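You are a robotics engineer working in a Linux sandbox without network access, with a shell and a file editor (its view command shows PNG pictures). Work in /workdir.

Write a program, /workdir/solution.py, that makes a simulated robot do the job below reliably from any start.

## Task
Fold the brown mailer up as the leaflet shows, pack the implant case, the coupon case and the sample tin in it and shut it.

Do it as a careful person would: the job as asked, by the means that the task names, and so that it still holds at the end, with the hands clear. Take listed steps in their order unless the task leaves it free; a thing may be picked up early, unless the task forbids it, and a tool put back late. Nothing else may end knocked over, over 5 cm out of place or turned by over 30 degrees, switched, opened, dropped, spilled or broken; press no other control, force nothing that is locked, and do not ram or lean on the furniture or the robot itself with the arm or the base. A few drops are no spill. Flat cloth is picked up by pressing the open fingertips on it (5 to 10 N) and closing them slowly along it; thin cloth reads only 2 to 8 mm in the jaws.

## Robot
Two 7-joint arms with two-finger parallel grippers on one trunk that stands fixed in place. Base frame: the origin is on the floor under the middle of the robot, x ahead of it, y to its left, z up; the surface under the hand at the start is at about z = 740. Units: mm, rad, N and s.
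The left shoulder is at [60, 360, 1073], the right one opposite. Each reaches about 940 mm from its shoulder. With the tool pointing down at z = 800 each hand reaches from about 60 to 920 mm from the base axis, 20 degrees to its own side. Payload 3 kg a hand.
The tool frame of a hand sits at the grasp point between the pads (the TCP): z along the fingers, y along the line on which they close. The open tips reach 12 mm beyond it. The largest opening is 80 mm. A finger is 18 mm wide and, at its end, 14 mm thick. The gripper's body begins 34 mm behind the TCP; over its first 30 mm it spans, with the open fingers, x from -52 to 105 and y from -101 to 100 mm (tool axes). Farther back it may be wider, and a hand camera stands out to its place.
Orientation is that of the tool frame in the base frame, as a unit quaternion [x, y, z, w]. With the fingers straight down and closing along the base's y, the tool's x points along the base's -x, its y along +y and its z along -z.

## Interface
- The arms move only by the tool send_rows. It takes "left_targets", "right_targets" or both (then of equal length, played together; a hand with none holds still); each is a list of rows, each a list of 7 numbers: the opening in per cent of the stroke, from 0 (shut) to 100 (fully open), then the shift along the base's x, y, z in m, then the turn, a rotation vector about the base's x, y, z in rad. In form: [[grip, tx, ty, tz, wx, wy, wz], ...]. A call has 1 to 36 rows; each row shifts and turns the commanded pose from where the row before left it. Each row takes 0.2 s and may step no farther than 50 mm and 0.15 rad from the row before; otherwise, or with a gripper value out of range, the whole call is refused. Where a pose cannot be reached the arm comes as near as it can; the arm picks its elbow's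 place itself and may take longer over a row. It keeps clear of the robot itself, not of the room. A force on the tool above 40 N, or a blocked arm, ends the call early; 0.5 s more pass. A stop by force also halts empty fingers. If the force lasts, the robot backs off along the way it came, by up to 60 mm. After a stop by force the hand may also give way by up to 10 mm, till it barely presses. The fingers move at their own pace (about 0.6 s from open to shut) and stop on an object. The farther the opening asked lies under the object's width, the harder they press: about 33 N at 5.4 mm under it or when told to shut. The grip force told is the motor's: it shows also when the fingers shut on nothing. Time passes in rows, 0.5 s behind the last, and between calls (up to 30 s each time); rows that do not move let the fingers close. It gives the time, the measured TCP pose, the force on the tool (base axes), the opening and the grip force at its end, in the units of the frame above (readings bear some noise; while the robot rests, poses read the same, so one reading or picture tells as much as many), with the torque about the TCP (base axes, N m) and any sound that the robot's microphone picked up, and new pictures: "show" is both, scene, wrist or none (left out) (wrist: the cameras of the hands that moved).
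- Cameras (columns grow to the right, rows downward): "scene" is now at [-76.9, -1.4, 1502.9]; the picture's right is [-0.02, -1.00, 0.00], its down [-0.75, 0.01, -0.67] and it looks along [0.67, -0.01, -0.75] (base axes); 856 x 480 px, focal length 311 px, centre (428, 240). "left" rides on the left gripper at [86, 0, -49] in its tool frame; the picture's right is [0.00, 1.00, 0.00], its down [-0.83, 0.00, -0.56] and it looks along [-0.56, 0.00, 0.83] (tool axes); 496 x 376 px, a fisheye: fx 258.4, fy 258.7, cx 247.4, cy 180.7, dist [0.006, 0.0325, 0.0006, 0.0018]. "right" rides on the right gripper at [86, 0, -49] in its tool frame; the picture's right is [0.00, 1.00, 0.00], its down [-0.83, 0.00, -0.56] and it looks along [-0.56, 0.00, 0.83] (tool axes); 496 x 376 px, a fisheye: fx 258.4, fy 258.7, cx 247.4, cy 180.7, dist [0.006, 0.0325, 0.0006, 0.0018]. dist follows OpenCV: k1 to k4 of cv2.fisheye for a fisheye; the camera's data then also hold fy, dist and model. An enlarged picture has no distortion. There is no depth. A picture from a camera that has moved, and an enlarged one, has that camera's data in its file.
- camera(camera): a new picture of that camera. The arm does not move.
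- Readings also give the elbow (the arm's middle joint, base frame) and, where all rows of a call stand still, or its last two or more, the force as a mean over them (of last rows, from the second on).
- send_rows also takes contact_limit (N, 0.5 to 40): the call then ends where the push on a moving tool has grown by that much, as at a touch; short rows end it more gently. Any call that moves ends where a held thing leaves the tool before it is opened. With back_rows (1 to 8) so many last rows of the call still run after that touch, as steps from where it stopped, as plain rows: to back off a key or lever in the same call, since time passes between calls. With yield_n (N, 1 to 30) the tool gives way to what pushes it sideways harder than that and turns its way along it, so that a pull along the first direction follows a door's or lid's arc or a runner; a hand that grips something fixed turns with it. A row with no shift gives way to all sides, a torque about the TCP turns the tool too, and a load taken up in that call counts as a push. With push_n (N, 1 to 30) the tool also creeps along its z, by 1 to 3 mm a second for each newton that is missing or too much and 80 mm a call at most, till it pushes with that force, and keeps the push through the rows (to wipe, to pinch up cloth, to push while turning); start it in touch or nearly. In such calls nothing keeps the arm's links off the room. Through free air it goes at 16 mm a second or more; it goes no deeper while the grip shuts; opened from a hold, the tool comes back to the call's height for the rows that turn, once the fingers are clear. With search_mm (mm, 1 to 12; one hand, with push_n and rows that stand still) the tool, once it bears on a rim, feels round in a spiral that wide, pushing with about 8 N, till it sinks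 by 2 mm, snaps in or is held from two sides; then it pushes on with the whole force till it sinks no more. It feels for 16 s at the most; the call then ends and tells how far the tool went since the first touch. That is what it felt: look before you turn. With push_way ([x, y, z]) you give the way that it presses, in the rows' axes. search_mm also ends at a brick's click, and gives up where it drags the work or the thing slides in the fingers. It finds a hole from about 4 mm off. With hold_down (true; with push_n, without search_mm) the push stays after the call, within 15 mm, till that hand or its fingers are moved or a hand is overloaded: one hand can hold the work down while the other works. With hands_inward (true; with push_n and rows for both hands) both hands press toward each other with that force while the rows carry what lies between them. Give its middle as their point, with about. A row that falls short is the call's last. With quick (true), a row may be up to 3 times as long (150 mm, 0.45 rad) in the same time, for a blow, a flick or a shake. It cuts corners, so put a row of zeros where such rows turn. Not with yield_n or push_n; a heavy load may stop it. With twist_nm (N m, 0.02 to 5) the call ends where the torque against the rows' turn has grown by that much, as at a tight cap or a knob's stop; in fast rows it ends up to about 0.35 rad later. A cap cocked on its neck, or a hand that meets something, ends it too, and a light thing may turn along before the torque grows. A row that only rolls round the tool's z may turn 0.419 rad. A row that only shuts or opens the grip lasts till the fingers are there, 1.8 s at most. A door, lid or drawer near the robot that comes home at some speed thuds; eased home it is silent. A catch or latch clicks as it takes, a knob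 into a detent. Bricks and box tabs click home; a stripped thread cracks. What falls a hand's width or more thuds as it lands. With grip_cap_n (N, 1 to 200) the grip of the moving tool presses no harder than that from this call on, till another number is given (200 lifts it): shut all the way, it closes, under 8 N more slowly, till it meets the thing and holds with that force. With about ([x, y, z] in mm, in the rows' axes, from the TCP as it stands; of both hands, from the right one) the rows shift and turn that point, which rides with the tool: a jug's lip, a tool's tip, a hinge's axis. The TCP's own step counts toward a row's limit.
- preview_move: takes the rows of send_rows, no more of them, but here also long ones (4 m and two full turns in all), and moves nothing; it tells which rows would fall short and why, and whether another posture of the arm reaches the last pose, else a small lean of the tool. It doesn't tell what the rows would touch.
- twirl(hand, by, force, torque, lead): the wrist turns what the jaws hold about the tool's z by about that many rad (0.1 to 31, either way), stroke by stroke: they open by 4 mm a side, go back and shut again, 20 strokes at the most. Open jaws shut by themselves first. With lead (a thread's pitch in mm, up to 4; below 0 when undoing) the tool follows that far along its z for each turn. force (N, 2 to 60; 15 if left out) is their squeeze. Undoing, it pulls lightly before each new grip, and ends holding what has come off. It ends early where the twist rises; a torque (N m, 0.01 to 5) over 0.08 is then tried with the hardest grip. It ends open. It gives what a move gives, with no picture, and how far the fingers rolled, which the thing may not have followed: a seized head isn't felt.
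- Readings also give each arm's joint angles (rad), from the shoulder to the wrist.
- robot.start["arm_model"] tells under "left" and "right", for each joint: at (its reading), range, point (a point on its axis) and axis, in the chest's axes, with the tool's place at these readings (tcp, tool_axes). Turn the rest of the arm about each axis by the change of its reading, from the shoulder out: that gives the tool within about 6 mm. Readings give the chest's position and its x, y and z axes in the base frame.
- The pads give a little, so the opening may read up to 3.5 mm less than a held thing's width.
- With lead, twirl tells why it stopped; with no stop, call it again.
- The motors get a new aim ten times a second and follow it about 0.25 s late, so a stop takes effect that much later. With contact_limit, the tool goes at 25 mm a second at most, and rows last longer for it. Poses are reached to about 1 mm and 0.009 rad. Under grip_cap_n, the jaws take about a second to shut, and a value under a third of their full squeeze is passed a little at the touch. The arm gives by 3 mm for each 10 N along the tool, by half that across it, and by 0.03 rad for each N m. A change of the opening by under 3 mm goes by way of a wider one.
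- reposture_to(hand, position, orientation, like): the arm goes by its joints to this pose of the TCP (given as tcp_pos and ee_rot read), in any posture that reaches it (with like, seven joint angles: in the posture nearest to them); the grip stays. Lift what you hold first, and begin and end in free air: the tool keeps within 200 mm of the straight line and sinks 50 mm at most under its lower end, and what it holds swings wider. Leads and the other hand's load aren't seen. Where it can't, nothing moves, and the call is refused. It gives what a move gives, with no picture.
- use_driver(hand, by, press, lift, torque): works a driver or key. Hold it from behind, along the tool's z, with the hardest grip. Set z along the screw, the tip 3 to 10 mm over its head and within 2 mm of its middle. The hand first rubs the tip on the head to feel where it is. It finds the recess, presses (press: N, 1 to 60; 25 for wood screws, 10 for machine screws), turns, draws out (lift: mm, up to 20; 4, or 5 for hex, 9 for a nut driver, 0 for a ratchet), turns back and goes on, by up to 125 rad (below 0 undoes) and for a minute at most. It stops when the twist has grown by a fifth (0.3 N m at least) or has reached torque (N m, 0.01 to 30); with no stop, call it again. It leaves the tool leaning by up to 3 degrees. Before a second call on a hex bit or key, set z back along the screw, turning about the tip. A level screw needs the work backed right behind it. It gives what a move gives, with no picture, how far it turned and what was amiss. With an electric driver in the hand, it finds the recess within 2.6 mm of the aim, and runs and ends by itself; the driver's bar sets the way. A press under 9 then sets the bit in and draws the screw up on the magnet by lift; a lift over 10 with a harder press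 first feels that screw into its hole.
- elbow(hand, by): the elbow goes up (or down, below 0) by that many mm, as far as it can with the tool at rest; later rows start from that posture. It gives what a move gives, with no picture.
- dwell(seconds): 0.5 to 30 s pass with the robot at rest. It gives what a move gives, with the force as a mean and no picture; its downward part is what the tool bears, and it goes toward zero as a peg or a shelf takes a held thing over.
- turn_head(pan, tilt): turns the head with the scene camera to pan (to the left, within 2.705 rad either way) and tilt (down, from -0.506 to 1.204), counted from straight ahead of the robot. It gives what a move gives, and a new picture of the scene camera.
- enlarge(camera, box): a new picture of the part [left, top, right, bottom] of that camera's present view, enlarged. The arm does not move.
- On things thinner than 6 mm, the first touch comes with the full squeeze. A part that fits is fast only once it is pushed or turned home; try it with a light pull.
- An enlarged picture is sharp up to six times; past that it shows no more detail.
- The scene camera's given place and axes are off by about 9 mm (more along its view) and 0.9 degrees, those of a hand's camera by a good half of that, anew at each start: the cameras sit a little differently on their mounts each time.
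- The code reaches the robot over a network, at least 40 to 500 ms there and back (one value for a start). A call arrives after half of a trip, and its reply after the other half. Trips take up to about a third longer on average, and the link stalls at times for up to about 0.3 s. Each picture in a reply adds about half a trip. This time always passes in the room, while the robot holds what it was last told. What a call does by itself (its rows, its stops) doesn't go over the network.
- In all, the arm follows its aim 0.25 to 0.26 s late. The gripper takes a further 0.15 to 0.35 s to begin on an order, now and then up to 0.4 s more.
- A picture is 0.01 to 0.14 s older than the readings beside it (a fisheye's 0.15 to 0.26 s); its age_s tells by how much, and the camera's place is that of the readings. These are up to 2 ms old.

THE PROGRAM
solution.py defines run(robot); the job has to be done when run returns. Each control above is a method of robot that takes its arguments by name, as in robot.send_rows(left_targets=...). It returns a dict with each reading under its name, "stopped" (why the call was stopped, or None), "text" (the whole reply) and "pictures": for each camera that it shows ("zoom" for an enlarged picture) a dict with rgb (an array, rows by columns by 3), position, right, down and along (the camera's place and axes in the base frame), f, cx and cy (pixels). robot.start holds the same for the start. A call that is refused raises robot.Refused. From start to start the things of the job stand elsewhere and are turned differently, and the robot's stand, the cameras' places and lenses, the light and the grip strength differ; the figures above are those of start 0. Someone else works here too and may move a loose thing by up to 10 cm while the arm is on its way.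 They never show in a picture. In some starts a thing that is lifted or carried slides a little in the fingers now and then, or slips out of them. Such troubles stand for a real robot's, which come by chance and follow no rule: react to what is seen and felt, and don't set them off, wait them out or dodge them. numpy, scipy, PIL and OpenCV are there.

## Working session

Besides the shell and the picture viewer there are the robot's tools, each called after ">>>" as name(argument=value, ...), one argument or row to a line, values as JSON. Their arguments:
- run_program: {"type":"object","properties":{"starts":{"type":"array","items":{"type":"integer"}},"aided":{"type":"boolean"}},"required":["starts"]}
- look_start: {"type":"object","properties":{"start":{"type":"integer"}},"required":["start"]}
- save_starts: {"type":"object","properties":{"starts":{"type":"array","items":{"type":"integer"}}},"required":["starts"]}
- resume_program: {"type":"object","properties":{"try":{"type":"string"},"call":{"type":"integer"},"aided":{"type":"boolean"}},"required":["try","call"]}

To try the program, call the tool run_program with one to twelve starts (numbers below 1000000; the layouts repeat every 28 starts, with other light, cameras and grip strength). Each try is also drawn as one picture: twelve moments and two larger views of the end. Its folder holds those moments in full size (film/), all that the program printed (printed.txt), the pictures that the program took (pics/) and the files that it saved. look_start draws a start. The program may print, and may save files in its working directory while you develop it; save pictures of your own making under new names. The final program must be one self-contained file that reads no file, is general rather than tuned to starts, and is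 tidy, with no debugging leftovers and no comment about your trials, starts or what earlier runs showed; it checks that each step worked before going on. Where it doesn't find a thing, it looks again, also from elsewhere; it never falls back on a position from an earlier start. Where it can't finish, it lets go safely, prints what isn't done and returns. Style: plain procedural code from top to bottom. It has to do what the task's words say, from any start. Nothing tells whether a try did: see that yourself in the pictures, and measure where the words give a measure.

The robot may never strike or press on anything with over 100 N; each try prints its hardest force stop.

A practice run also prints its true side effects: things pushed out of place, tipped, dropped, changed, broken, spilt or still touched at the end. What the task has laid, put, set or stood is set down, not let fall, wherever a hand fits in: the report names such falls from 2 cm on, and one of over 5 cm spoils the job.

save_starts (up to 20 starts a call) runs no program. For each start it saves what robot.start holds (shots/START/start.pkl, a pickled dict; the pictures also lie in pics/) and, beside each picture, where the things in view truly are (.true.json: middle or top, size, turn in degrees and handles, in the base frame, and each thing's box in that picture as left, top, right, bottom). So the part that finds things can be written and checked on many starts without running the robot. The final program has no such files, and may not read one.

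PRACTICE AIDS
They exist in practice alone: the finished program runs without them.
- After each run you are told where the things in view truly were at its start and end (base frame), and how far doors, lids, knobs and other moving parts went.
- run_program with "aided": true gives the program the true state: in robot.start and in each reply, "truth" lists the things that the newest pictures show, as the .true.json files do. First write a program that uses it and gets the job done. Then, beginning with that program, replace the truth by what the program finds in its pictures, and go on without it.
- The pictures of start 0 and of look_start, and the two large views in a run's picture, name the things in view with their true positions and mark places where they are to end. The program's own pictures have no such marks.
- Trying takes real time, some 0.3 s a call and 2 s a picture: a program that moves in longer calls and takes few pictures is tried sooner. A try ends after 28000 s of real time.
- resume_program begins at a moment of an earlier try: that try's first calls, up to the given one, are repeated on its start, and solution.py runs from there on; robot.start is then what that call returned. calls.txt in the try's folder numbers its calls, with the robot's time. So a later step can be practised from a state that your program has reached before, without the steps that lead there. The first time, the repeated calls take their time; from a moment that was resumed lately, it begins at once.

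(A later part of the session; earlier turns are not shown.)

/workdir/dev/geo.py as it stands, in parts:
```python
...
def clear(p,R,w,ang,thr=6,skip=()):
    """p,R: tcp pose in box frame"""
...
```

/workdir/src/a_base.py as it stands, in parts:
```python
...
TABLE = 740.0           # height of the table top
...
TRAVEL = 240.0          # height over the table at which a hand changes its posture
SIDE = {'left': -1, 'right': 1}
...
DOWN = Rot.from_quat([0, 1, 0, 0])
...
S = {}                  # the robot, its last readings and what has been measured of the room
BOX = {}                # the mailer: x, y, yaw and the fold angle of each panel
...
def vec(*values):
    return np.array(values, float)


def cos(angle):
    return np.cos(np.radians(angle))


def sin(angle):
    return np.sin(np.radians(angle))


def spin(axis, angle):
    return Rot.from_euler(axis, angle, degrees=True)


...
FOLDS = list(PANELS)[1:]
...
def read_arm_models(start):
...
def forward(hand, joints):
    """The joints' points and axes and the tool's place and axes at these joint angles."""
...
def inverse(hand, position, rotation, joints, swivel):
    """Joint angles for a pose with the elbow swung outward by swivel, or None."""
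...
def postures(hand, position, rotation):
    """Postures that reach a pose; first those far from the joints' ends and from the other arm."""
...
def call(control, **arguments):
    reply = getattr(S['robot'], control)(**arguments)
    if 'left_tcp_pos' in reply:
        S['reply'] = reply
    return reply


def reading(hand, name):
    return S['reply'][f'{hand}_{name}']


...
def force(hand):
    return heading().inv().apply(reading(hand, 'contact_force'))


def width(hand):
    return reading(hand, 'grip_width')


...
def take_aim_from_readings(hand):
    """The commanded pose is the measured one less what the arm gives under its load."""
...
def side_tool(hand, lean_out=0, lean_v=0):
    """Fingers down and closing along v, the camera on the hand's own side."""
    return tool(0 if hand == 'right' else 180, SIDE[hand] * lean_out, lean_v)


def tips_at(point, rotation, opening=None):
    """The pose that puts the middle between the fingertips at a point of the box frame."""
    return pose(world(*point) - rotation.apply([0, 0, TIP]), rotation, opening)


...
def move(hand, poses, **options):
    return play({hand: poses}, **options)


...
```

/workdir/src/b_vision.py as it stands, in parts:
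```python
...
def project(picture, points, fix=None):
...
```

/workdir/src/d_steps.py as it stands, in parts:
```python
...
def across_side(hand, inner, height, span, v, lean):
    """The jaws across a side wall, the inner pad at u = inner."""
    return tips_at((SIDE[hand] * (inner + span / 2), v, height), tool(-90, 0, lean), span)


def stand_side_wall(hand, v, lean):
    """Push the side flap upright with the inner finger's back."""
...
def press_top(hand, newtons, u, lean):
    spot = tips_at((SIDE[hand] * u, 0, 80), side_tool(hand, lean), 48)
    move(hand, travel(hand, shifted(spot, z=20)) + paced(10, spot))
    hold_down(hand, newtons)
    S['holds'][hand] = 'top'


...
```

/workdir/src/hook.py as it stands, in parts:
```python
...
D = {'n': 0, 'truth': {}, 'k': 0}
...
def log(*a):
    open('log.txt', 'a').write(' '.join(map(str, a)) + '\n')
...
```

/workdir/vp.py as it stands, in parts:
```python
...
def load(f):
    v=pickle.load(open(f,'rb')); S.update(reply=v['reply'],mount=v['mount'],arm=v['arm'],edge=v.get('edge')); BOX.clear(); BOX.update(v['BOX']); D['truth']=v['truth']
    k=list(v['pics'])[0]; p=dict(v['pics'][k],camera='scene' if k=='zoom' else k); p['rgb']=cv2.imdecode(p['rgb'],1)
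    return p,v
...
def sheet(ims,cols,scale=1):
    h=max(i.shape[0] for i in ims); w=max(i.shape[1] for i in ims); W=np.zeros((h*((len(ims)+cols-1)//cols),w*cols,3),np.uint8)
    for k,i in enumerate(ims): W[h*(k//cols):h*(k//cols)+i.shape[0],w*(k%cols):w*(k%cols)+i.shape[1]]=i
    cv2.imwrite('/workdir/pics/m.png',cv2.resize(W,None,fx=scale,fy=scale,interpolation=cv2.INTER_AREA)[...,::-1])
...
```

```bash
cd /workdir; python3 - <<'E'
import pickle,glob,numpy as np
for run,k in (('095_start3',15),('095_start1',15),('095_start4',11),('095_start1',11)):
    st=pickle.load(open(glob.glob(f'runs/{run}*/state_{k:02d}.pkl')[0],'rb')); print(run,k,st['n'],{a:round(float(b),1) for a,b in st['BOX'].items() if b}, st['S']['holds'])
E
W=260 ./lg 095_start1 14 16; W=260 ./lg 095_start3 14 15
```

```text
095_start3 15 251 {'front': 98.3, 'back': 87.2, 'lid': -50.4, 'left front ear': 90.0, 'left back ear': 90.0, 'left wall': 90.2, 'left strip': 81.0, 'left inner wall': 99.0, 'right front ear': 97.0, 'right back ear': 86.1, 'right wall': 36.1, 'x': 492.5, 'y': -1.1, 'yaw': -92.8} {'left': None, 'right': None}
095_start1 15 286 {'front': 95.3, 'back': 86.6, 'lid': -51.4, 'left front ear': 90.0, 'left back ear': 90.0, 'left wall': 90.0, 'left strip': 81.0, 'left inner wall': 99.0, 'right front ear': 97.0, 'right back ear': 85.6, 'right wall': 34.9, 'x': 495.7, 'y': -1.7, 'yaw': -90.0} {'left': None, 'right': None}
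095_start4 11 186 {'front': 92.4, 'back': 56.5, 'lid': -50.7, 'left front ear': 97.0, 'left back ear': 73.9, 'right back ear': 74.3, 'x': 490.7, 'y': 0.4, 'yaw': -89.6} {'left': ('flap', 195), 'right': None}
095_start1 11 201 {'front': 92.5, 'back': 55.3, 'lid': -51.1, 'left front ear': 97.0, 'left back ear': 71.6, 'right back ear': 71.6, 'x': 492.2, 'y': -0.4, 'yaw': -89.8} {'left': ('flap', 195), 'right': None}
== step 14 lock the left wall call 254 real 596
#256 lock_left_wall:1343 |l [-62.3 -51.8 38.8] F[-1.1 -0.2 4.7] w2.6 |r [95.8 43.9 50.4] F[0.8 0.3 1. ] w47.6
#257 lock_left_wall:1344 |l [-61.9 -51.5 38.8] F[1.3 0.3 2.6] w2.5 |r [90.2 44. 50.4] F[-1.8 -0.9 1.3] w3
#258 lock_left_wall:1346 |l [-61.9 -51.2 38.8] F[2.3 2. 2.9] w2.6 |r [89.4 36.2 48.7] F[-1.4 -1.1 0.8] w3
#263 lock_left_wall:1349 |l [-402. -64.4 247.6] F[-1.1 0.1 0.2] w27.9 |r [89.6 36.9 48.2] F[1.8 -2.4 7.3] w2.9
 share 0.83/320 at 496 -1 -91 err u-0.3 v-0.1 yaw0 F=88/95 B=66/66 Lid=-52/-51 eBL=71/72 eFR=93/97 eBR=90/90 oR=35/36
#266 stand_side_wall:1292 |l [-259.6 -28.1 53.8] F[0. -1. -0.4] w45.6 |r [89.4 35. 48.1] F[1. -0.5 8.1] w2.9
#267 stand_side_wall:1293 |l [-128.9 -28.6 128.7] F[-0.6 0.4 0.8] w45.5 |r [89.5 35.1 48.1] F[-0.8 -0.5 6.8] w3
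#268 lock_left_wall:1353 |l [-129.1 -28.5 128.8] F[0.1 0.6 0. ] w45.5 |r [89.5 19.4 37.4] F[0.9 2.3 6.2] w2.9
#269 lock_left_wall:1354 |l [-129.1 -28.6 128.8] F[0.6 0.2 0.4] w45.5 |r [89.4 19.4 37.2] F[2.2 -1.8 11.7] w2.9
#270 roll_side_wall:1305 |l [-75.6 -28.5 73.8] F[-1.3 -0.1 1.7] w45.3 |r [89.2 19.3 37.1] F[1.9 -1.5 12.6] w2.9
#271 roll_side_wall:1306 |l [-81. -27.7 31.6] F[0.9 1. 1. ] w30.2 |r [89. 19.3 37. ] F[1.9 -1. 11.2] w2.9
#272 roll_side_wall:1307 |l [-81. -27.7 31.5] F[0.9 0.5 0.5] w30.3 |r [88.8 18.3 37.1] F[-0.9 0.5 3.8] w3
#273 latch_side_wall:1317 |l [-90.9 -30.9 39.5] F[1.8 1.5 -1.9] w9.6 |r [88.4 17.5 37.6] F[-2.2 -1.2 4.4] w2.8
#274 latch_side_wall:1320 |l [-90.8 -30.6 33.9] F[1.2 1.6 -1. ] w9.3 |r [88.4 17.6 37.3] F[-2. -2.5 2.7] w2.9
#275 latch_side_wall:1320 |l [-90.6 -30.2 31.6] F[1. 1.4 2.6] w9.4 |r [88.7 17.7 37.3] F[-2. -1.4 2.4] w2.9
#276 latch_side_wall:1320 |l [-90.5 -30.7 29.5] F[-0.1 1.5 7.3] w9.6 |r [88.8 17.7 37.3] F[-1.1 -1. 3.1] w2.9 > ['heard: click']
#277 latch_side_wall:1323 |l [-81.8 -31.8 32.2] F[-0.4 0.5 0.1] w28.4 |r [89.4 18.5 37.2] F[0.8 0.4 3.6] w2.8
#278 latch_side_wall:1326 |l [-82.1 -31.8 97.7] F[-0.8 -0.3 0. ] w28.4 |r [89.4 18.3 37.2] F[0.9 -0.4 3.2] w2.8
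 share 0.76/396 at 496 -2 -90 err u-0.7 v-0.7 yaw-0 eFL=90/90 oL=90/90 tL=80/81 iL=99/99 eFR=92/97 eBR=84/86 oR=34/35
== step 15 lock the right wall call 286 real 679
#288 press_top:1364 |l [-86.3 1. 80.2] F[0.1 0.7 0.6] w47.8 |r [398. -65.9 248.2] F[-0.4 0.3 -0.3] w27.5
#289 press_top:1365 |l [-86.1 1.1 74.7] F[-0.4 -0.5 3.1] w47.6 |r [398. -65.8 248.1] F[0.3 -0.1 0.3] w27.5
#290 press_top:1365 |l [-86. 1.2 74.4] F[-0.4 -2.1 9.2] w47.6 |r [398.1 -66. 248.2] F[0.5 -0. 0.3] w27.5
#292 stand_side_wall:1292 |l [-86.1 1.4 74.4] F[1. -0.7 10.2] w47.6 |r [261.2 -0.3 49.3] F[-0.1 0.7 0.7] w45.7
#293 stand_side_wall:1293 |l [-86.3 1.4 74.4] F[-1. -1.3 11. ] w47.6 |r [127.3 0.3 127. ] F[0.6 -1.3 0. ] w45.6
#294 roll_side_wall:1305 |l [-86.3 1.4 74.4] F[0.5 0.1 9.6] w47.6 |r [75.2 1. 74.6] F[2.3 0.7 0.6] w45.6
#295 roll_side_wall:1306 |l [-86.4 1.4 74.4] F[-0.7 0.6 9.8] w47.6 |r [80.8 0. 31.7] F[-1.4 0.2 1.8] w29.3
#296 roll_side_wall:1307 |l [-86.9 0.1 74.1] F[0.5 0.2 0.9] w47.6 |r [80.9 -0.2 31. ] F[0.4 -0.3 1. ] w29.4
#297 latch_side_wall:1317 |l [-86.8 0.1 74. ] F[-0.9 1. -0.7] w47.6 |r [90.3 -0.1 39.3] F[-0.4 0.1 1.1] w15.5
#298 latch_side_wall:1323 |l [-86.8 0.2 74.5] F[-0.7 0.1 0.5] w47.6 |r [81.6 -1.6 30.6] F[-0.6 -0.1 -0.6] w29
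#299 latch_side_wall:1317 |l [-86.9 0.5 74.5] F[-1.8 1. 1.3] w47.6 |r [90.3 -0.1 41.1] F[1.1 -0.2 -1.1] w9.7
#300 latch_side_wall:1320 |l [-86.5 0.3 74.5] F[-0.2 0.4 1.4] w47.6 |r [90.3 -0.9 34.1] F[-0.3 -0.1 -1. ] w9.5
#301 latch_side_wall:1320 |l [-86.5 0.4 74.4] F[0.7 0.8 0.3] w47.6 |r [90.4 -0.8 31.9] F[0.2 -0.4 2.6] w9.5
#302 latch_side_wall:1320 |l [-86.6 0.3 74.4] F[-0.4 0.7 1. ] w47.8 |r [90.2 -0.8 31.1] F[1.6 -3.3 9.7] w9.6 > ['heard: click']
#303 latch_side_wall:1323 |l [-86.4 0.4 75.2] F[-1.6 -1.3 3. ] w47.4 |r [79.5 -2. 32.8] F[-1. 0.7 0. ] w29.6
#304 latch_side_wall:1326 |l [-86.4 0.4 75.2] F[-0.5 1. 3. ] w47.4 |r [83.3 0.1 98.3] F[-0.5 0.6 0.5] w29.6
 share 0.75/353 at 496 0 -90 err u-0.8 v-0.1 yaw0.3 eFL=89/90 eBL=89/90 oL=90/90 tL=82/81 iL=98/99 eFR=89/82 oR=90/90 tR=80/81 iR=99/99
== step 16 seat the left wall call 311 real 727
== step 14 lock the left wall call 217 real 577
#219 lock_left_wall:1343 |l [-62.4 -50.9 38.9] F[0.5 0. 4.1] w2.8 |r [95.9 44.5 50.5] F[0.9 -0.8 0.6] w47.6
#220 lock_left_wall:1344 |l [-62.2 -50.7 38.9] F[0.8 0.3 3. ] w2.8 |r [89.7 44.4 50.3] F[-1.2 -1.2 -0.8] w2.6
#221 lock_left_wall:1346 |l [-62.4 -50.9 38.9] F[0.9 0.4 3.4] w2.8 |r [89.6 35.5 48.4] F[-0.7 -0.7 0.9] w2.6
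#226 lock_left_wall:1349 |l [-400.1 -69.2 246.9] F[-0.3 0.3 0.5] w27.6 |r [89.3 36. 47.9] F[0.7 -2.6 6.3] w2.6
 share 0.84/322 at 492 -1 -93 err u0.2 v0.4 yaw0.6 F=89/98 B=67/67 Lid=-52/-52 eBL=73/74 eFR=94/97 eBR=89/89 oR=36/37
#229 stand_side_wall:1292 |l [-259.7 -27.9 51.6] F[-0.3 0.9 0. ] w45.7 |r [90.7 35.9 47.8] F[-0.8 -1.1 8.2] w2.6
#230 stand_side_wall:1293 |l [-127.1 -28. 127.8] F[-0.7 0.1 0.8] w45.7 |r [90.7 36.2 47.8] F[-0.4 -1.7 8.7] w2.6
#231 lock_left_wall:1353 |l [-127.2 -28. 127.8] F[0. -0.4 0.1] w45.7 |r [91. 20.1 37.3] F[1.7 -0.5 5.2] w2.6
#232 lock_left_wall:1354 |l [-127.2 -28.1 127.9] F[-0.6 -0. 0.3] w45.7 |r [90.9 20. 37.1] F[2.7 -2. 10.9] w2.6
#233 roll_side_wall:1305 |l [-75.1 -27.5 74.9] F[-1.3 1.2 1.5] w45.7 |r [90.8 20.1 37. ] F[1.8 -1.7 12. ] w2.6
#234 roll_side_wall:1306 |l [-80.4 -28.3 32.3] F[0.9 -0.1 1.2] w29.7 |r [89.8 20.3 36.9] F[0.5 -2.3 11.9] w2.6
#235 roll_side_wall:1307 |l [-80.4 -28.4 32.3] F[1.3 -0.3 2.6] w29.7 |r [90. 19.8 37.1] F[-1.3 0.9 1.7] w2.6
#236 latch_side_wall:1317 |l [-90.7 -31.6 38.3] F[3.1 1.8 -2.1] w9.6 |r [89.3 19.1 37.3] F[-2.9 -1.9 5.7] w2.7
#237 latch_side_wall:1320 |l [-91. -31.2 33.5] F[0.2 1.4 0. ] w9.3 |r [89.3 19.3 37.3] F[-2.4 -1.2 4.4] w2.7
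#238 latch_side_wall:1320 |l [-90.7 -30.9 33. ] F[-1.5 -2. 7.9] w9.3 |r [89.7 19.2 37.3] F[-2.5 -1.2 4.2] w2.5
#239 latch_side_wall:1320 |l [-90.5 -30.8 32.5] F[-2.3 -4.2 16.1] w9.4 |r [89.7 19.2 37.2] F[-2.1 -0.7 4.5] w2.5
#240 latch_side_wall:1320 |l [-90.4 -30. 30.7] F[-3.4 -4. 23.5] w9.6 |r [90. 19.3 37.2] F[-1.1 -1.2 5.5] w2.5 > ['heard: click']
#241 latch_side_wall:1323 |l [-80.6 -30.6 31.7] F[0.2 -0.8 0.4] w29.5 |r [91.3 20. 37.1] F[1.9 0.8 5.4] w2.5
#242 latch_side_wall:1326 |l [-80.8 -30.8 97. ] F[0.6 -0.3 -0.5] w29.5 |r [91.2 20. 37.1] F[1.5 1. 4.4] w2.5
 share 0.80/399 at 492 -1 -93 err u-0.2 v0.5 yaw0.8 eFL=90/90 oL=90/90 tL=82/81 iL=97/99 eFR=94/97 eBR=85/86 oR=35/36
== step 15 lock the right wall call 251 real 677
```

```bash
cd /workdir; cat > dev/x1.py <<'E'
def lock_right_wall():
    press_top('left', 10, 84, 20)
    stand_side_wall('right', 0, 0)
    hand,v,lean='right',0,0
    def over(angle, radius):
        return across_side(hand, 104 - radius * sin(angle) + 5 * cos(angle), 70 + radius * cos(angle) + 4 * sin(angle), 46, v, lean)
    def down(angle, radius):
        inner = 86.7 - radius * cos(angle) - 1.5 * sin(angle)
        return across_side(hand, inner, 70.5 - radius * sin(angle) + 1.5 * cos(angle), 95.5 - inner, v, lean)
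    move(hand, [over(angle, 55) for angle in range(5, 46, 7)] + [over(angle, 52) for angle in range(50, 91, 8)])
    for angle in range(0,41,4):
        r=move(hand,[down(angle,36)]*2)
        log('   ',angle,[np.array(reading(h,'joint angles'))*57.3 for h in SIDE],[reading(h,'torque') for h in SIDE])
        if max(np.linalg.norm(force(h)) for h in SIDE)>16: break
    call('camera',camera='scene'); call('camera',camera='left'); call('camera',camera='right')
    D['stop']=0
    raise SystemExit
E
./mk resume 095_start3 15 extra=dev/x1.py
```

```text
095_start3 call 251 lock the right wall
```

>>> resume_program(
  try="095_start3",
  call=251,
  aided=true,
)

```text
start 3: the program ran to its end; ended at 622 s after 12 calls; force stops 2, the hardest at 42 N; side effects: none; picture: runs/096_start3/film.png
truly, at the start (base frame, mm): brown mailer middle [482.0, 165.0, 741.0], turned -117.0 degrees; implant case middle [550.0, 508.0, 749.0], turned 137.0 degrees; brown mailer inside top [486.0, 163.0, 743.0], turned -117.0 degrees; coupon case middle [488.0, -122.0, 748.0], turned 92.0 degrees; sample tin middle [522.0, -339.0, 749.0], turned 122.0 degrees; brown mailer left front ear middle [458.0, 304.0, 741.0], turned to -0.0 degrees (shut 90.0, open 0.0); brown mailer front wall middle [406.0, 204.0, 741.0], turned to 0.0 degrees (shut 90.0, open 0.0); brown mailer left outer wall middle [540.0, 279.0, 741.0], turned to -0.0 degrees (shut 90.0, open 0.0); brown mailer left wall top middle [557.0, 313.0, 741.0], turned to -0.0 degrees (shut 90.0, open 0.0); brown mailer left inner wall middle [574.0, 346.0, 741.0], turned to -0.0 degrees (shut 90.0, open 0.0); brown mailer left back ear middle [609.0, 227.0, 741.0], turned to 0.0 degrees (shut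 90.0, open 0.0); brown mailer back wall middle [559.0, 126.0, 741.0], turned to -0.0 degrees (shut 90.0, open 0.0); brown mailer right front ear middle [356.0, 103.0, 741.0], turned to -0.0 degrees (shut 90.0, open 0.0); brown mailer right lid wing middle [585.0, -8.0, 741.0], turned to 0.0 degrees (shut 90.0, open 0.0); brown mailer right outer wall middle [424.0, 51.0, 741.0], turned to -0.0 degrees (shut 90.0, open 0.0); brown mailer tuck flap middle [706.0, 51.0, 741.0], turned to -0.0 degrees (shut 90.0, open 0.0)
truly, at the end (base frame, mm): brown mailer middle [547.0, 15.0, 749.0], turned -112.0 degrees; implant case middle [550.0, 508.0, 749.0], turned 137.0 degrees; brown mailer inside top [551.0, 13.0, 750.0], turned -112.0 degrees; coupon case middle [626.0, -285.0, 748.0], turned 1.0 degrees; sample tin middle [522.0, -339.0, 749.0], turned 122.0 degrees; brown mailer right inner wall middle [470.0, -173.0, 751.0], turned to -1.0 degrees (shut 90.0, open 0.0); brown mailer left front ear middle [540.0, 139.0, 790.0], turned to 1.1 degrees (shut 90.0, open 0.0); brown mailer right wall top middle [484.0, -139.0, 749.0], turned to 4.1 degrees (shut 90.0, open 0.0); brown mailer left inner wall middle [624.0, 202.0, 750.0], turned to 0.5 degrees (shut 90.0, open 0.0); brown mailer left wall top middle [610.0, 168.0, 749.0], turned to 1.0 degrees (shut 90.0, open 0.0); brown mailer right front ear middle [458.0, -70.0, 790.0], turned to 9.1 degrees (shut 90.0, open 0.0); brown mailer right outer wall middle [498.0, -104.0, 749.0], turned to 0.0 degrees (shut 90.0, open 0.0); brown mailer left outer wall middle [596.0, 133.0, 749.0], turned to 0.0 degrees (shut 90.0, open 0.0); brown mailer right back ear middle [581.0, -121.0, 748.0], turned to 1.1 degrees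 (shut 90.0, open 0.0); brown mailer right lid wing middle [661.0, -148.0, 760.0], turned to -0.0 degrees (shut 90.0, open 0.0); brown mailer front wall middle [497.0, 35.0, 791.0], turned to 76.3 degrees (shut 90.0, open 0.0)
truly, parts that move: brown mailer left front ear turns from 90 (shut) to 0 (open) degrees: -0 at the start, -2.2 to 1.6 on the way, 1.1 at the end; brown mailer front wall turns from 90 (shut) to 0 (open) degrees: 0 at the start, -5.7 to 136.7 on the way, 76.3 at the end; brown mailer left outer wall turns from 90 (shut) to 0 (open) degrees: -0 at the start, -0.2 to 3 on the way, 0 at the end; brown mailer left wall top turns from 90 (shut) to 0 (open) degrees: -0 at the start, -0.1 to 2.5 on the way, 1 at the end; brown mailer left inner wall turns from 90 (shut) to 0 (open) degrees: -0 at the start, -0.1 to 0.6 on the way, 0.5 at the end; brown mailer left back ear turns from 90 (shut) to 0 (open) degrees: 0 at the start, 0 to 1.4 on the way, 1.2 at the end; brown mailer back wall turns from 90 (shut) to 0 (open) degrees: -0 at the start, -2.4 to 56.3 on the way, 17.8 at the end; brown mailer right front ear turns from 90 (shut) to 0 (open) degrees: -0 at the start, -2.6 to 23.1 on the way, 9.1 at the end
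Trying to lock the right wall: the left hand found nothing to press on.
Not done: I could not lock the right wall (the mailer does not look as it should), nor do the steps after it.
```

View /workdir/runs/095_start3/film/10_627s.png

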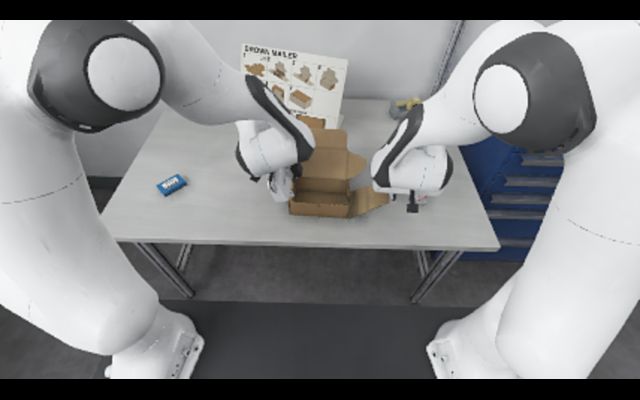

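```bash
cd /workdir; diff <(head -251 runs/095_start3/calls.txt) <(head -251 runs/096_start3/calls.txt) | head -10
```

```text
## context 8: d_steps/e_run written. ./mk hook [stop=N] | ./mk resume RUN STEP [stop=N] | ./mk final
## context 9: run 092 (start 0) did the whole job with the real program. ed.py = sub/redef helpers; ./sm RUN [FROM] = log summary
7,251c7,251
< 7 17.0 s send_rows
< 8 20.5 s reposture_to
< 9 24.3 s reposture_to
< 10 25.4 s send_rows
< 11 29.4 s reposture_to
< 12 29.9 s enlarge
< 13 31.3 s enlarge
< 14 32.2 s enlarge
< 15 32.9 s enlarge
```

```bash
cd /workdir; cat > dev/gap.py <<'E'
exec(open('/workdir/vp.py').read())
def balls2(hand,q):
    points, axes, tcp, T = forward(hand, q)
    back=-T[:,2]
    links=[(points[1],points[3],65),(points[3],(points[3]+points[4])/2,62),((points[3]+points[4])/2+35*axes[5],points[4]+80*axes[5],50),
           (points[4],tcp+207*back,55),(tcp+250*back,tcp+120*back,46),(tcp+T@vec(0,-75,-62),tcp+T@vec(0,75,-62),30),(tcp+T@vec(-28,0,-80),tcp+T@vec(80,0,-65),30)]
    return np.array([[*p,r,k] for k,(a,b,r) in enumerate(links) for p in np.linspace(a,b,8)])
def gap(ql,qr):
    a,b=balls2('left',ql)[:,None],balls2('right',qr)
    d=np.linalg.norm(a[...,:3]-b[:,:3],axis=2)-a[...,3]-b[:,3]; i,j=np.unravel_index(d.argmin(),d.shape)
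    return round(d.min()),int(a[i,0,4]),int(b[j,4])
def swivel_of(hand,q):
    points,axes,_,_=forward(hand,q)
    line=(points[4]-points[0])/np.linalg.norm(points[4]-points[0]); level=np.cross([0,0,1],line)/np.hypot(*line[:2]); e=points[3]-points[0]
    return np.degrees(np.arctan2(e@(-SIDE[hand]*level),e@np.cross(line,level)))
E
python3 - <<'E'
exec(open('dev/gap.py').read())
for run,v in (('095_start3','view_251'),('095_start1','view_286')):
    p,vv=load(f'runs/{run}/{v}.pkl'); st=pickle.load(open(f'runs/{run}/state_15.pkl','rb')); BOX.update(st['BOX'])
    for lean,lv in ((20,0),(26,0),(32,0),(20,-15),(20,15)):
        spot=tips_at((-84,0,75),side_tool('left',lean,lv))
        top=vec(*spot[0][:2],TABLE+TRAVEL)
        ql=postures('left',top,spot[1])[0]; sl=swivel_of('left',ql)
        ql=inverse('left',spot[0],spot[1],ql,sl)
        w=across_side('right',55.4,52.7,40,0,0)
        out=[]
        for sr in (0,15,30,45):
            qr=inverse('right',w[0],w[1],vec(.2,.3,.2,2,0,1,0),sr); out.append(gap(ql,qr))
        print(run,lean,lv,'swivel %.0f'%sl,np.degrees(ql),out)
    for sl in (0,15,30,45):
        spot=tips_at((-84,0,75),side_tool('left',20,0))
        ql=inverse('left',spot[0],spot[1],vec(.2,.3,.2,2,0,1,-1),sl)
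        print('  sl',sl,None if ql is None else (np.degrees(ql),[gap(ql,inverse('right',w[0],w[1],vec(.2,.3,.2,2,0,1,0),sr)) for sr in (0,15,30,45)]))
E
```

```text
095_start3 20 0 swivel -0 [  32.6   19.5   -0.4  135.6   50.9   22.8 -107.7] [(40, 6, 5), (40, 6, 5), (40, 6, 5), (40, 6, 5)]
095_start3 26 0 swivel -0 [  31.2   19.7   -0.4  135.    63.    25.9 -119.8] [(49, 6, 5), (49, 6, 5), (49, 6, 5), (49, 6, 5)]
095_start3 32 0 swivel 30 [-32.7  36.3  56.  141.2  11.    8.9 -88.2] [(58, 6, 5), (58, 6, 5), (58, 6, 5), (58, 6, 5)]
095_start3 20 -15 swivel 0 [  38.6   20.3    0.2  135.7   87.6    7.6 -142.6] [(42, 6, 5), (42, 6, 5), (42, 6, 5), (42, 6, 5)]
095_start3 20 15 swivel 20 [-16.9  30.3  42.4 129.9   7.1  34.  -73.8] [(42, 6, 5), (42, 6, 5), (42, 6, 5), (42, 6, 5)]
  sl 0 (array([  32.2,   19.4,   -0.1,  135.6,   50.7,   22.7, -107.6]), [(40, 6, 5), (40, 6, 5), (40, 6, 5), (40, 6, 5)])
  sl 15 (array([-10.1,  24.5,  38.4, 139.1,  14.9,  14.1, -82.3]), [(40, 6, 5), (40, 6, 5), (40, 6, 5), (40, 6, 5)])
  sl 30 (array([-33. ,  37.3,  54.1, 137.5, -35. ,  17.2, -45.8]), [(40, 6, 5), (40, 6, 5), (40, 6, 5), (40, 6, 5)])
  sl 45 (array([-43.9,  51.1,  63.3, 134.4, -60.3,  28.1, -29.2]), [(40, 6, 5), (40, 6, 5), (40, 6, 5), (40, 6, 5)])
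095_start1 20 0 swivel -0 [  33.1   19.3   -0.4  136.    52.4   21.5 -105.9] [(40, 6, 5), (40, 6, 5), (40, 6, 5), (40, 6, 5)]
095_start1 26 0 swivel -0 [  31.8   19.5   -0.3  135.4   65.2   24.4 -118.8] [(49, 6, 5), (49, 6, 5), (49, 6, 5), (49, 6, 5)]
095_start1 32 0 swivel -0 [  30.1   19.7   -0.5  135.    75.    28.6 -129.1] [(57, 6, 5), (57, 6, 5), (57, 6, 5), (57, 6, 5)]
095_start1 20 -15 swivel 0 [  39.3   20.6    0.3  135.3   90.     6.1 -141.8] [(42, 6, 5), (42, 6, 5), (42, 6, 5), (42, 6, 5)]
095_start1 20 15 swivel 20 [-17.3  30.   42.8 130.9   8.1  32.3 -71.9] [(42, 6, 5), (42, 6, 5), (42, 6, 5), (42, 6, 5)]
  sl 0 (array([  32.8,   19.3,   -0.1,  136.1,   52.2,   21.4, -105.9]), [(40, 6, 5), (40, 6, 5), (40, 6, 5), (40, 6, 5)])
  sl 15 (array([-10. ,  24.4,  38.6, 139.8,  14.7,  12.5, -79.2]), [(40, 6, 5), (40, 6, 5), (40, 6, 5), (40, 6, 5)])
  sl 30 (array([-33.2,  37.4,  53.9, 137.8, -38. ,  16.3, -40.4]), [(40, 6, 5), (40, 6, 5), (40, 6, 5), (40, 6, 5)])
  sl 45 (array([-44. ,  51.1,  63.2, 134.7, -62.7,  27.5, -24.5]), [(40, 6, 5), (40, 6, 5), (40, 6, 5), (40, 6, 5)])
```

```bash
cd /workdir; python3 - <<'E'
exec(open('dev/gap.py').read())
p,vv=load('runs/095_start3/view_003.pkl')
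im=cv2.resize(p['rgb'],None,fx=1.6,fy=1.6)
for hand in SIDE:
    q=vec(*reading(hand,'joint angles')); print(np.degrees(q)); print(forward(hand,q)[1][5], S['arm'][hand]['range'].T)
    for x,y,z,r,k in balls2(hand,q):
        px=project(p,vec(x,y,z)); d=(vec(x,y,z)-p['position'])@p['along']
        if k>=2: cv2.circle(im,tuple(int(a) for a in px*1.6),int(r*p['f']/d*1.6),(255,0,0) if k==2 else (0,160,0),1)
sheet([im],1)
E
```

```text
[ 30.9 -31.6 -37.7 155.1 -24.   53.1  12.3]
[0.2 1.  0. ] [[-2.9 -1.7 -2.9  0.1 -2.9 -0.6 -3.6]
 [ 2.9  1.7  2.9  3.   2.9  3.1  2.1]]
[ 31.1 -31.7 -38.1 155.1 -23.8  53.1  12.1]
[-0.2  1.   0. ] [[-2.9 -1.7 -2.9  0.1 -2.9 -0.6 -3.6]
 [ 2.9  1.7  2.9  3.   2.9  3.1  2.1]]
```

View /workdir/pics/m.png

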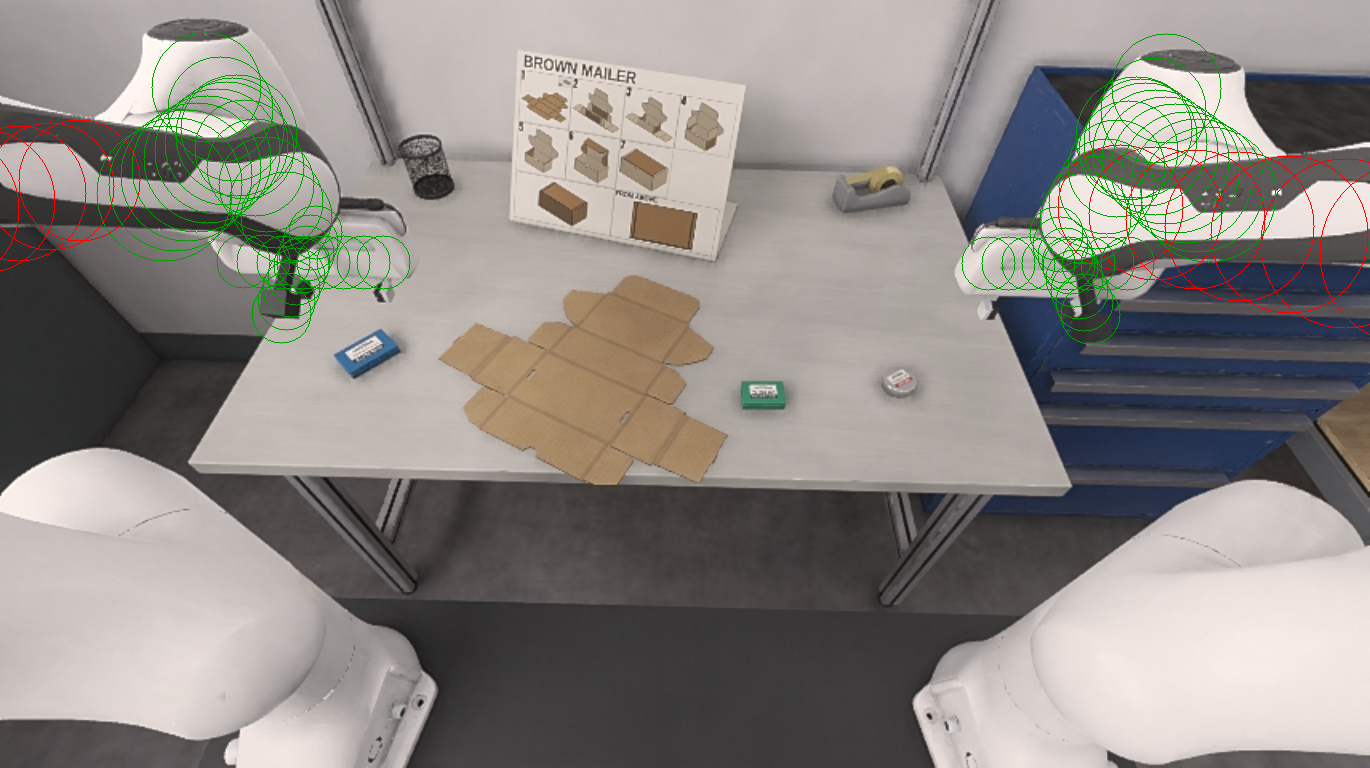

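```bash
cd /workdir; sed -i 's/+35\*axes\[5\],points\[4\]+80\*axes\[5\]/+35*SIDE[hand]*axes[5],points[4]+80*SIDE[hand]*axes[5]/' dev/gap.py; python3 - <<'E'
exec(open('dev/gap.py').read())
for run,v in (('095_start3','view_251'),('095_start1','view_286')):
    p,vv=load(f'runs/{run}/{v}.pkl'); st=pickle.load(open(f'runs/{run}/state_15.pkl','rb')); BOX.update(st['BOX'])
    for lean,lv in ((20,0),(26,0),(32,0),(20,-15),(20,15),(26,15)):
        spot=tips_at((-84,0,75),side_tool('left',lean,lv))
        top=vec(*spot[0][:2],TABLE+TRAVEL)
        ql=postures('left',top,spot[1])[0]; sl=swivel_of('left',ql)
        ql=inverse('left',spot[0],spot[1],ql,sl)
        w=across_side('right',55.4,52.7,40,0,0)
        out=[]
        for sr in (0,15,30,45):
            qr=inverse('right',w[0],w[1],vec(.2,.3,.2,2,0,1,0),sr); out.append(gap(ql,qr))
        print(run,lean,lv,'swivel %.0f'%sl,np.degrees(ql),out)
    for sl in (0,15,30,45):
        spot=tips_at((-84,0,75),side_tool('left',20,0))
        ql=inverse('left',spot[0],spot[1],vec(.2,.3,.2,2,0,1,-1),sl)
        print('  sl',sl,None if ql is None else (np.degrees(ql),[gap(ql,inverse('right',w[0],w[1],vec(.2,.3,.2,2,0,1,0),sr)) for sr in (0,15,30,45)]))
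E
```

```text
095_start3 20 0 swivel -0 [  32.6   19.5   -0.4  135.6   50.9   22.8 -107.7] [(40, 6, 5), (40, 6, 5), (40, 6, 5), (40, 6, 5)]
095_start3 26 0 swivel -0 [  31.2   19.7   -0.4  135.    63.    25.9 -119.8] [(49, 6, 5), (49, 6, 5), (49, 6, 5), (49, 6, 5)]
095_start3 32 0 swivel 30 [-32.7  36.3  56.  141.2  11.    8.9 -88.2] [(58, 6, 5), (58, 6, 5), (58, 6, 5), (58, 6, 5)]
095_start3 20 -15 swivel 0 [  38.6   20.3    0.2  135.7   87.6    7.6 -142.6] [(36, 2, 2), (37, 2, 3), (37, 2, 3), (37, 2, 3)]
095_start3 20 15 swivel 20 [-16.9  30.3  42.4 129.9   7.1  34.  -73.8] [(42, 6, 5), (42, 6, 5), (42, 6, 5), (42, 6, 5)]
095_start3 26 15 swivel 20 [-17.9  30.2  42.5 131.   18.   32.2 -83.7] [(50, 6, 5), (50, 6, 5), (50, 6, 5), (50, 6, 5)]
  sl 0 (array([  32.2,   19.4,   -0.1,  135.6,   50.7,   22.7, -107.6]), [(40, 6, 5), (40, 6, 5), (40, 6, 5), (40, 6, 5)])
  sl 15 (array([-10.1,  24.5,  38.4, 139.1,  14.9,  14.1, -82.3]), [(40, 6, 5), (40, 6, 5), (40, 6, 5), (40, 6, 5)])
  sl 30 (array([-33. ,  37.3,  54.1, 137.5, -35. ,  17.2, -45.8]), [(40, 6, 5), (40, 6, 5), (40, 6, 5), (40, 6, 5)])
  sl 45 (array([-43.9,  51.1,  63.3, 134.4, -60.3,  28.1, -29.2]), [(40, 6, 5), (40, 6, 5), (40, 6, 5), (40, 6, 5)])
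095_start1 20 0 swivel -0 [  33.1   19.3   -0.4  136.    52.4   21.5 -105.9] [(39, 2, 2), (40, 6, 5), (40, 6, 5), (40, 6, 5)]
095_start1 26 0 swivel -0 [  31.8   19.5   -0.3  135.4   65.2   24.4 -118.8] [(49, 6, 5), (49, 6, 5), (49, 6, 5), (49, 6, 5)]
095_start1 32 0 swivel -0 [  30.1   19.7   -0.5  135.    75.    28.6 -129.1] [(57, 6, 5), (57, 6, 5), (57, 6, 5), (57, 6, 5)]
095_start1 20 -15 swivel 0 [  39.3   20.6    0.3  135.3   90.     6.1 -141.8] [(28, 2, 2), (37, 2, 3), (37, 2, 3), (37, 2, 3)]
095_start1 20 15 swivel 20 [-17.3  30.   42.8 130.9   8.1  32.3 -71.9] [(42, 6, 5), (42, 6, 5), (42, 6, 5), (42, 6, 5)]
095_start1 26 15 swivel 20 [-18.2  29.8  43.  132.1  19.6  30.2 -82.5] [(50, 6, 5), (50, 6, 5), (50, 6, 5), (50, 6, 5)]
  sl 0 (array([  32.8,   19.3,   -0.1,  136.1,   52.2,   21.4, -105.9]), [(39, 2, 2), (40, 6, 5), (40, 6, 5), (40, 6, 5)])
  sl 15 (array([-10. ,  24.4,  38.6, 139.8,  14.7,  12.5, -79.2]), [(40, 6, 5), (40, 6, 5), (40, 6, 5), (40, 6, 5)])
  sl 30 (array([-33.2,  37.4,  53.9, 137.8, -38. ,  16.3, -40.4]), [(40, 6, 5), (40, 6, 5), (40, 6, 5), (40, 6, 5)])
  sl 45 (array([-44. ,  51.1,  63.2, 134.7, -62.7,  27.5, -24.5]), [(40, 6, 5), (40, 6, 5), (40, 6, 5), (40, 6, 5)])
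```

```bash
cd /workdir; cat >> dev/gap.py <<'E'
def gap2(ql,qr):
    a,b=balls2('left',ql)[:40,None],balls2('right',qr)[:40]
    d=np.linalg.norm(a[...,:3]-b[:,:3],axis=2)-a[...,3]-b[:,3]; return round(d.min())
E
python3 - <<'E'
exec(open('dev/gap.py').read())
for run,v in (('095_start3','view_251'),):
    p,vv=load(f'runs/{run}/{v}.pkl'); st=pickle.load(open(f'runs/{run}/state_15.pkl','rb')); BOX.update(st['BOX'])
    w=across_side('right',55.4,52.7,40,0,0)
    w0=across_side('right',237,120,46,0,0)
    print([ (round(swivel_of('right',q)),np.degrees(q).round()) for q in postures('right',vec(*w0[0][:2],TABLE+TRAVEL),w0[1])[:3]])
    for lean,lv in ((20,0),(28,0),(35,0),(20,15),(28,15),(28,25),(20,25)):
        spot=tips_at((-84,0,75),side_tool('left',lean,lv))
        for sl in (0,15,30,45):
            ql=inverse('left',spot[0],spot[1],vec(.2,.3,.2,2,0,1,-1),sl)
            print(lean,lv,'sl',sl,None if ql is None else (np.degrees(ql).round(),[gap2(ql,inverse('right',w[0],w[1],vec(.2,.3,.2,2,0,1,0),sr)) for sr in (-15,0,15,30,45)]))
E
```

```text
[(10, array([ 51., -16., -38., 147., -13.,  46.,  26.])), (0, array([ 13., -12.,  -0., 147.,  -0.,  45.,  16.])), (30, array([-99.,  31., 112., 145., -36.,  54.,  43.]))]
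20 0 sl 0 (array([  32.,   19.,   -0.,  136.,   51.,   23., -108.]), [1, 45, 52, 52, 52])
20 0 sl 15 (array([-10.,  24.,  38., 139.,  15.,  14., -82.]), [17, 63, 95, 95, 95])
20 0 sl 30 (array([-33.,  37.,  54., 138., -35.,  17., -46.]), [80, 113, 113, 113, 113])
20 0 sl 45 (array([-44.,  51.,  63., 134., -60.,  28., -29.]), [96, 113, 113, 113, 113])
28 0 sl 0 (array([  30.,   20.,   -0.,  135.,   66.,   27., -123.]), [36, 66, 66, 66, 66])
28 0 sl 15 (array([  -9.,   24.,   38.,  138.,   44.,   16., -109.]), [29, 75, 80, 80, 80])
28 0 sl 30 (array([-33.,  37.,  54., 141., -10.,  10., -69.]), [66, 112, 130, 130, 130])
28 0 sl 45 (array([-45.,  52.,  61., 137., -54.,  19., -38.]), [113, 130, 130, 130, 130])
35 0 sl 0 (array([  28.,   20.,   -0.,  134.,   76.,   32., -134.]), [69, 90, 90, 90, 90])
35 0 sl 15 (array([ -10.,   25.,   38.,  136.,   61.,   20., -126.]), [61, 93, 93, 93, 93])
35 0 sl 30 (array([ -32.,   36.,   57.,  140.,   27.,   10., -103.]), [56, 103, 115, 115, 115])
35 0 sl 45 (array([-46.,  52.,  60., 139., -41.,  12., -52.]), [120, 143, 143, 143, 143])
20 15 sl 0 (array([ 27.,  23.,  -0., 128.,  38.,  42., -95.]), [38, 57, 57, 57, 57])
20 15 sl 15 (array([ -8.,  27.,  34., 130.,  16.,  35., -80.]), [42, 81, 81, 81, 81])
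20 15 sl 30 (array([-29.,  38.,  53., 130., -11.,  34., -61.]), [63, 110, 115, 115, 115])
20 15 sl 45 (array([-41.,  52.,  63., 128., -35.,  40., -45.]), [89, 116, 116, 116, 116])
28 15 sl 0 (array([  25.,   23.,   -0.,  128.,   50.,   43., -106.]), [64, 76, 76, 76, 76])
28 15 sl 15 (array([ -9.,  27.,  34., 131.,  30.,  34., -93.]), [61, 90, 90, 90, 90])
28 15 sl 30 (array([-31.,  38.,  53., 132.,   2.,  30., -74.]), [73, 120, 120, 120, 120])
28 15 sl 45 (array([-43.,  52.,  62., 131., -27.,  33., -53.]), [100, 132, 132, 132, 132])
28 25 sl 0 (array([ 23.,  27.,  -0., 122.,  45.,  54., -98.]), [85, 86, 86, 86, 86])
28 25 sl 15 (array([ -8.,  30.,  31., 124.,  27.,  46., -87.]), [87, 97, 97, 97, 97])
28 25 sl 30 (array([-28.,  40.,  50., 125.,   6.,  42., -72.]), [93, 118, 118, 118, 118])
28 25 sl 45 (array([-40.,  53.,  61., 125., -17.,  44., -57.]), [108, 135, 135, 135, 135])
20 25 sl 0 (array([ 24.,  27.,   0., 121.,  35.,  54., -90.]), [63, 63, 63, 63, 63])
20 25 sl 15 (array([ -6.,  30.,  31., 122.,  17.,  48., -78.]), [68, 80, 80, 80, 80])
20 25 sl 30 (array([-26.,  40.,  50., 123.,  -4.,  47., -64.]), [78, 105, 105, 105, 105])
20 25 sl 45 (array([-37.,  53.,  62., 122., -24.,  50., -50.]), [96, 119, 119, 119, 119])
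```

```bash
cd /workdir; cat > dev/x2.py <<'E'
def run(robot):
    S.clear()
    S.update(robot=robot, reply=robot.start, aim={}, carrying=None, items={}, packed=[], holds=dict.fromkeys(SIDE), mount={camera: np.zeros(6) for camera in ('scene', *SIDE)})
    BOX.update(dict.fromkeys(FOLDS, 0), x=500, y=0, yaw=-90)
    S['opening'] = {hand: min(80, width(hand)) for hand in SIDE}
    read_arm_models(robot.start)
    for hand in SIDE: take_aim_from_readings(hand)
    hand='right'
    for x,y in ((310,-315),(285,-360),(330,-360),(290,-220)):
        for turn in (10,100,190):
            for sw in (0,25,None):
                pos=vec(x,y,TABLE+260); R=spin('z',turn)*DOWN
                if sw is None:
                    q=None
                    for roll in (-2.4,-.8,.8):
                        q=inverse(hand,pos,R,vec(0,-.3,0,2.2,2.8,-0.4,roll),0)
                        if q is not None: break
                else:
                    for roll in (-2.4,-.8,.8):
                        q=inverse(hand,pos,R,vec(.2,.3,.2,2,0,1,roll),sw)
                        if q is not None: break
                if q is None: print(x,y,turn,sw,'noIK'); continue
                try: r=robot.reposture_to(hand=hand,position=pos.tolist(),orientation=R.as_quat().tolist(),like=q.tolist())
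                except robot.Refused as e: print(x,y,turn,sw,'refused',str(e)[:80]); continue
                p=robot.preview_move(right_targets=[[100,0,0,-0.02,0,0,0]]*12)
                print(x,y,turn,sw,np.degrees(r['right_joint angles']).round(),p['text'][:330].replace('\n',' | '))
E
./mk hook extra=dev/x2.py
```

```text
(no output)
```

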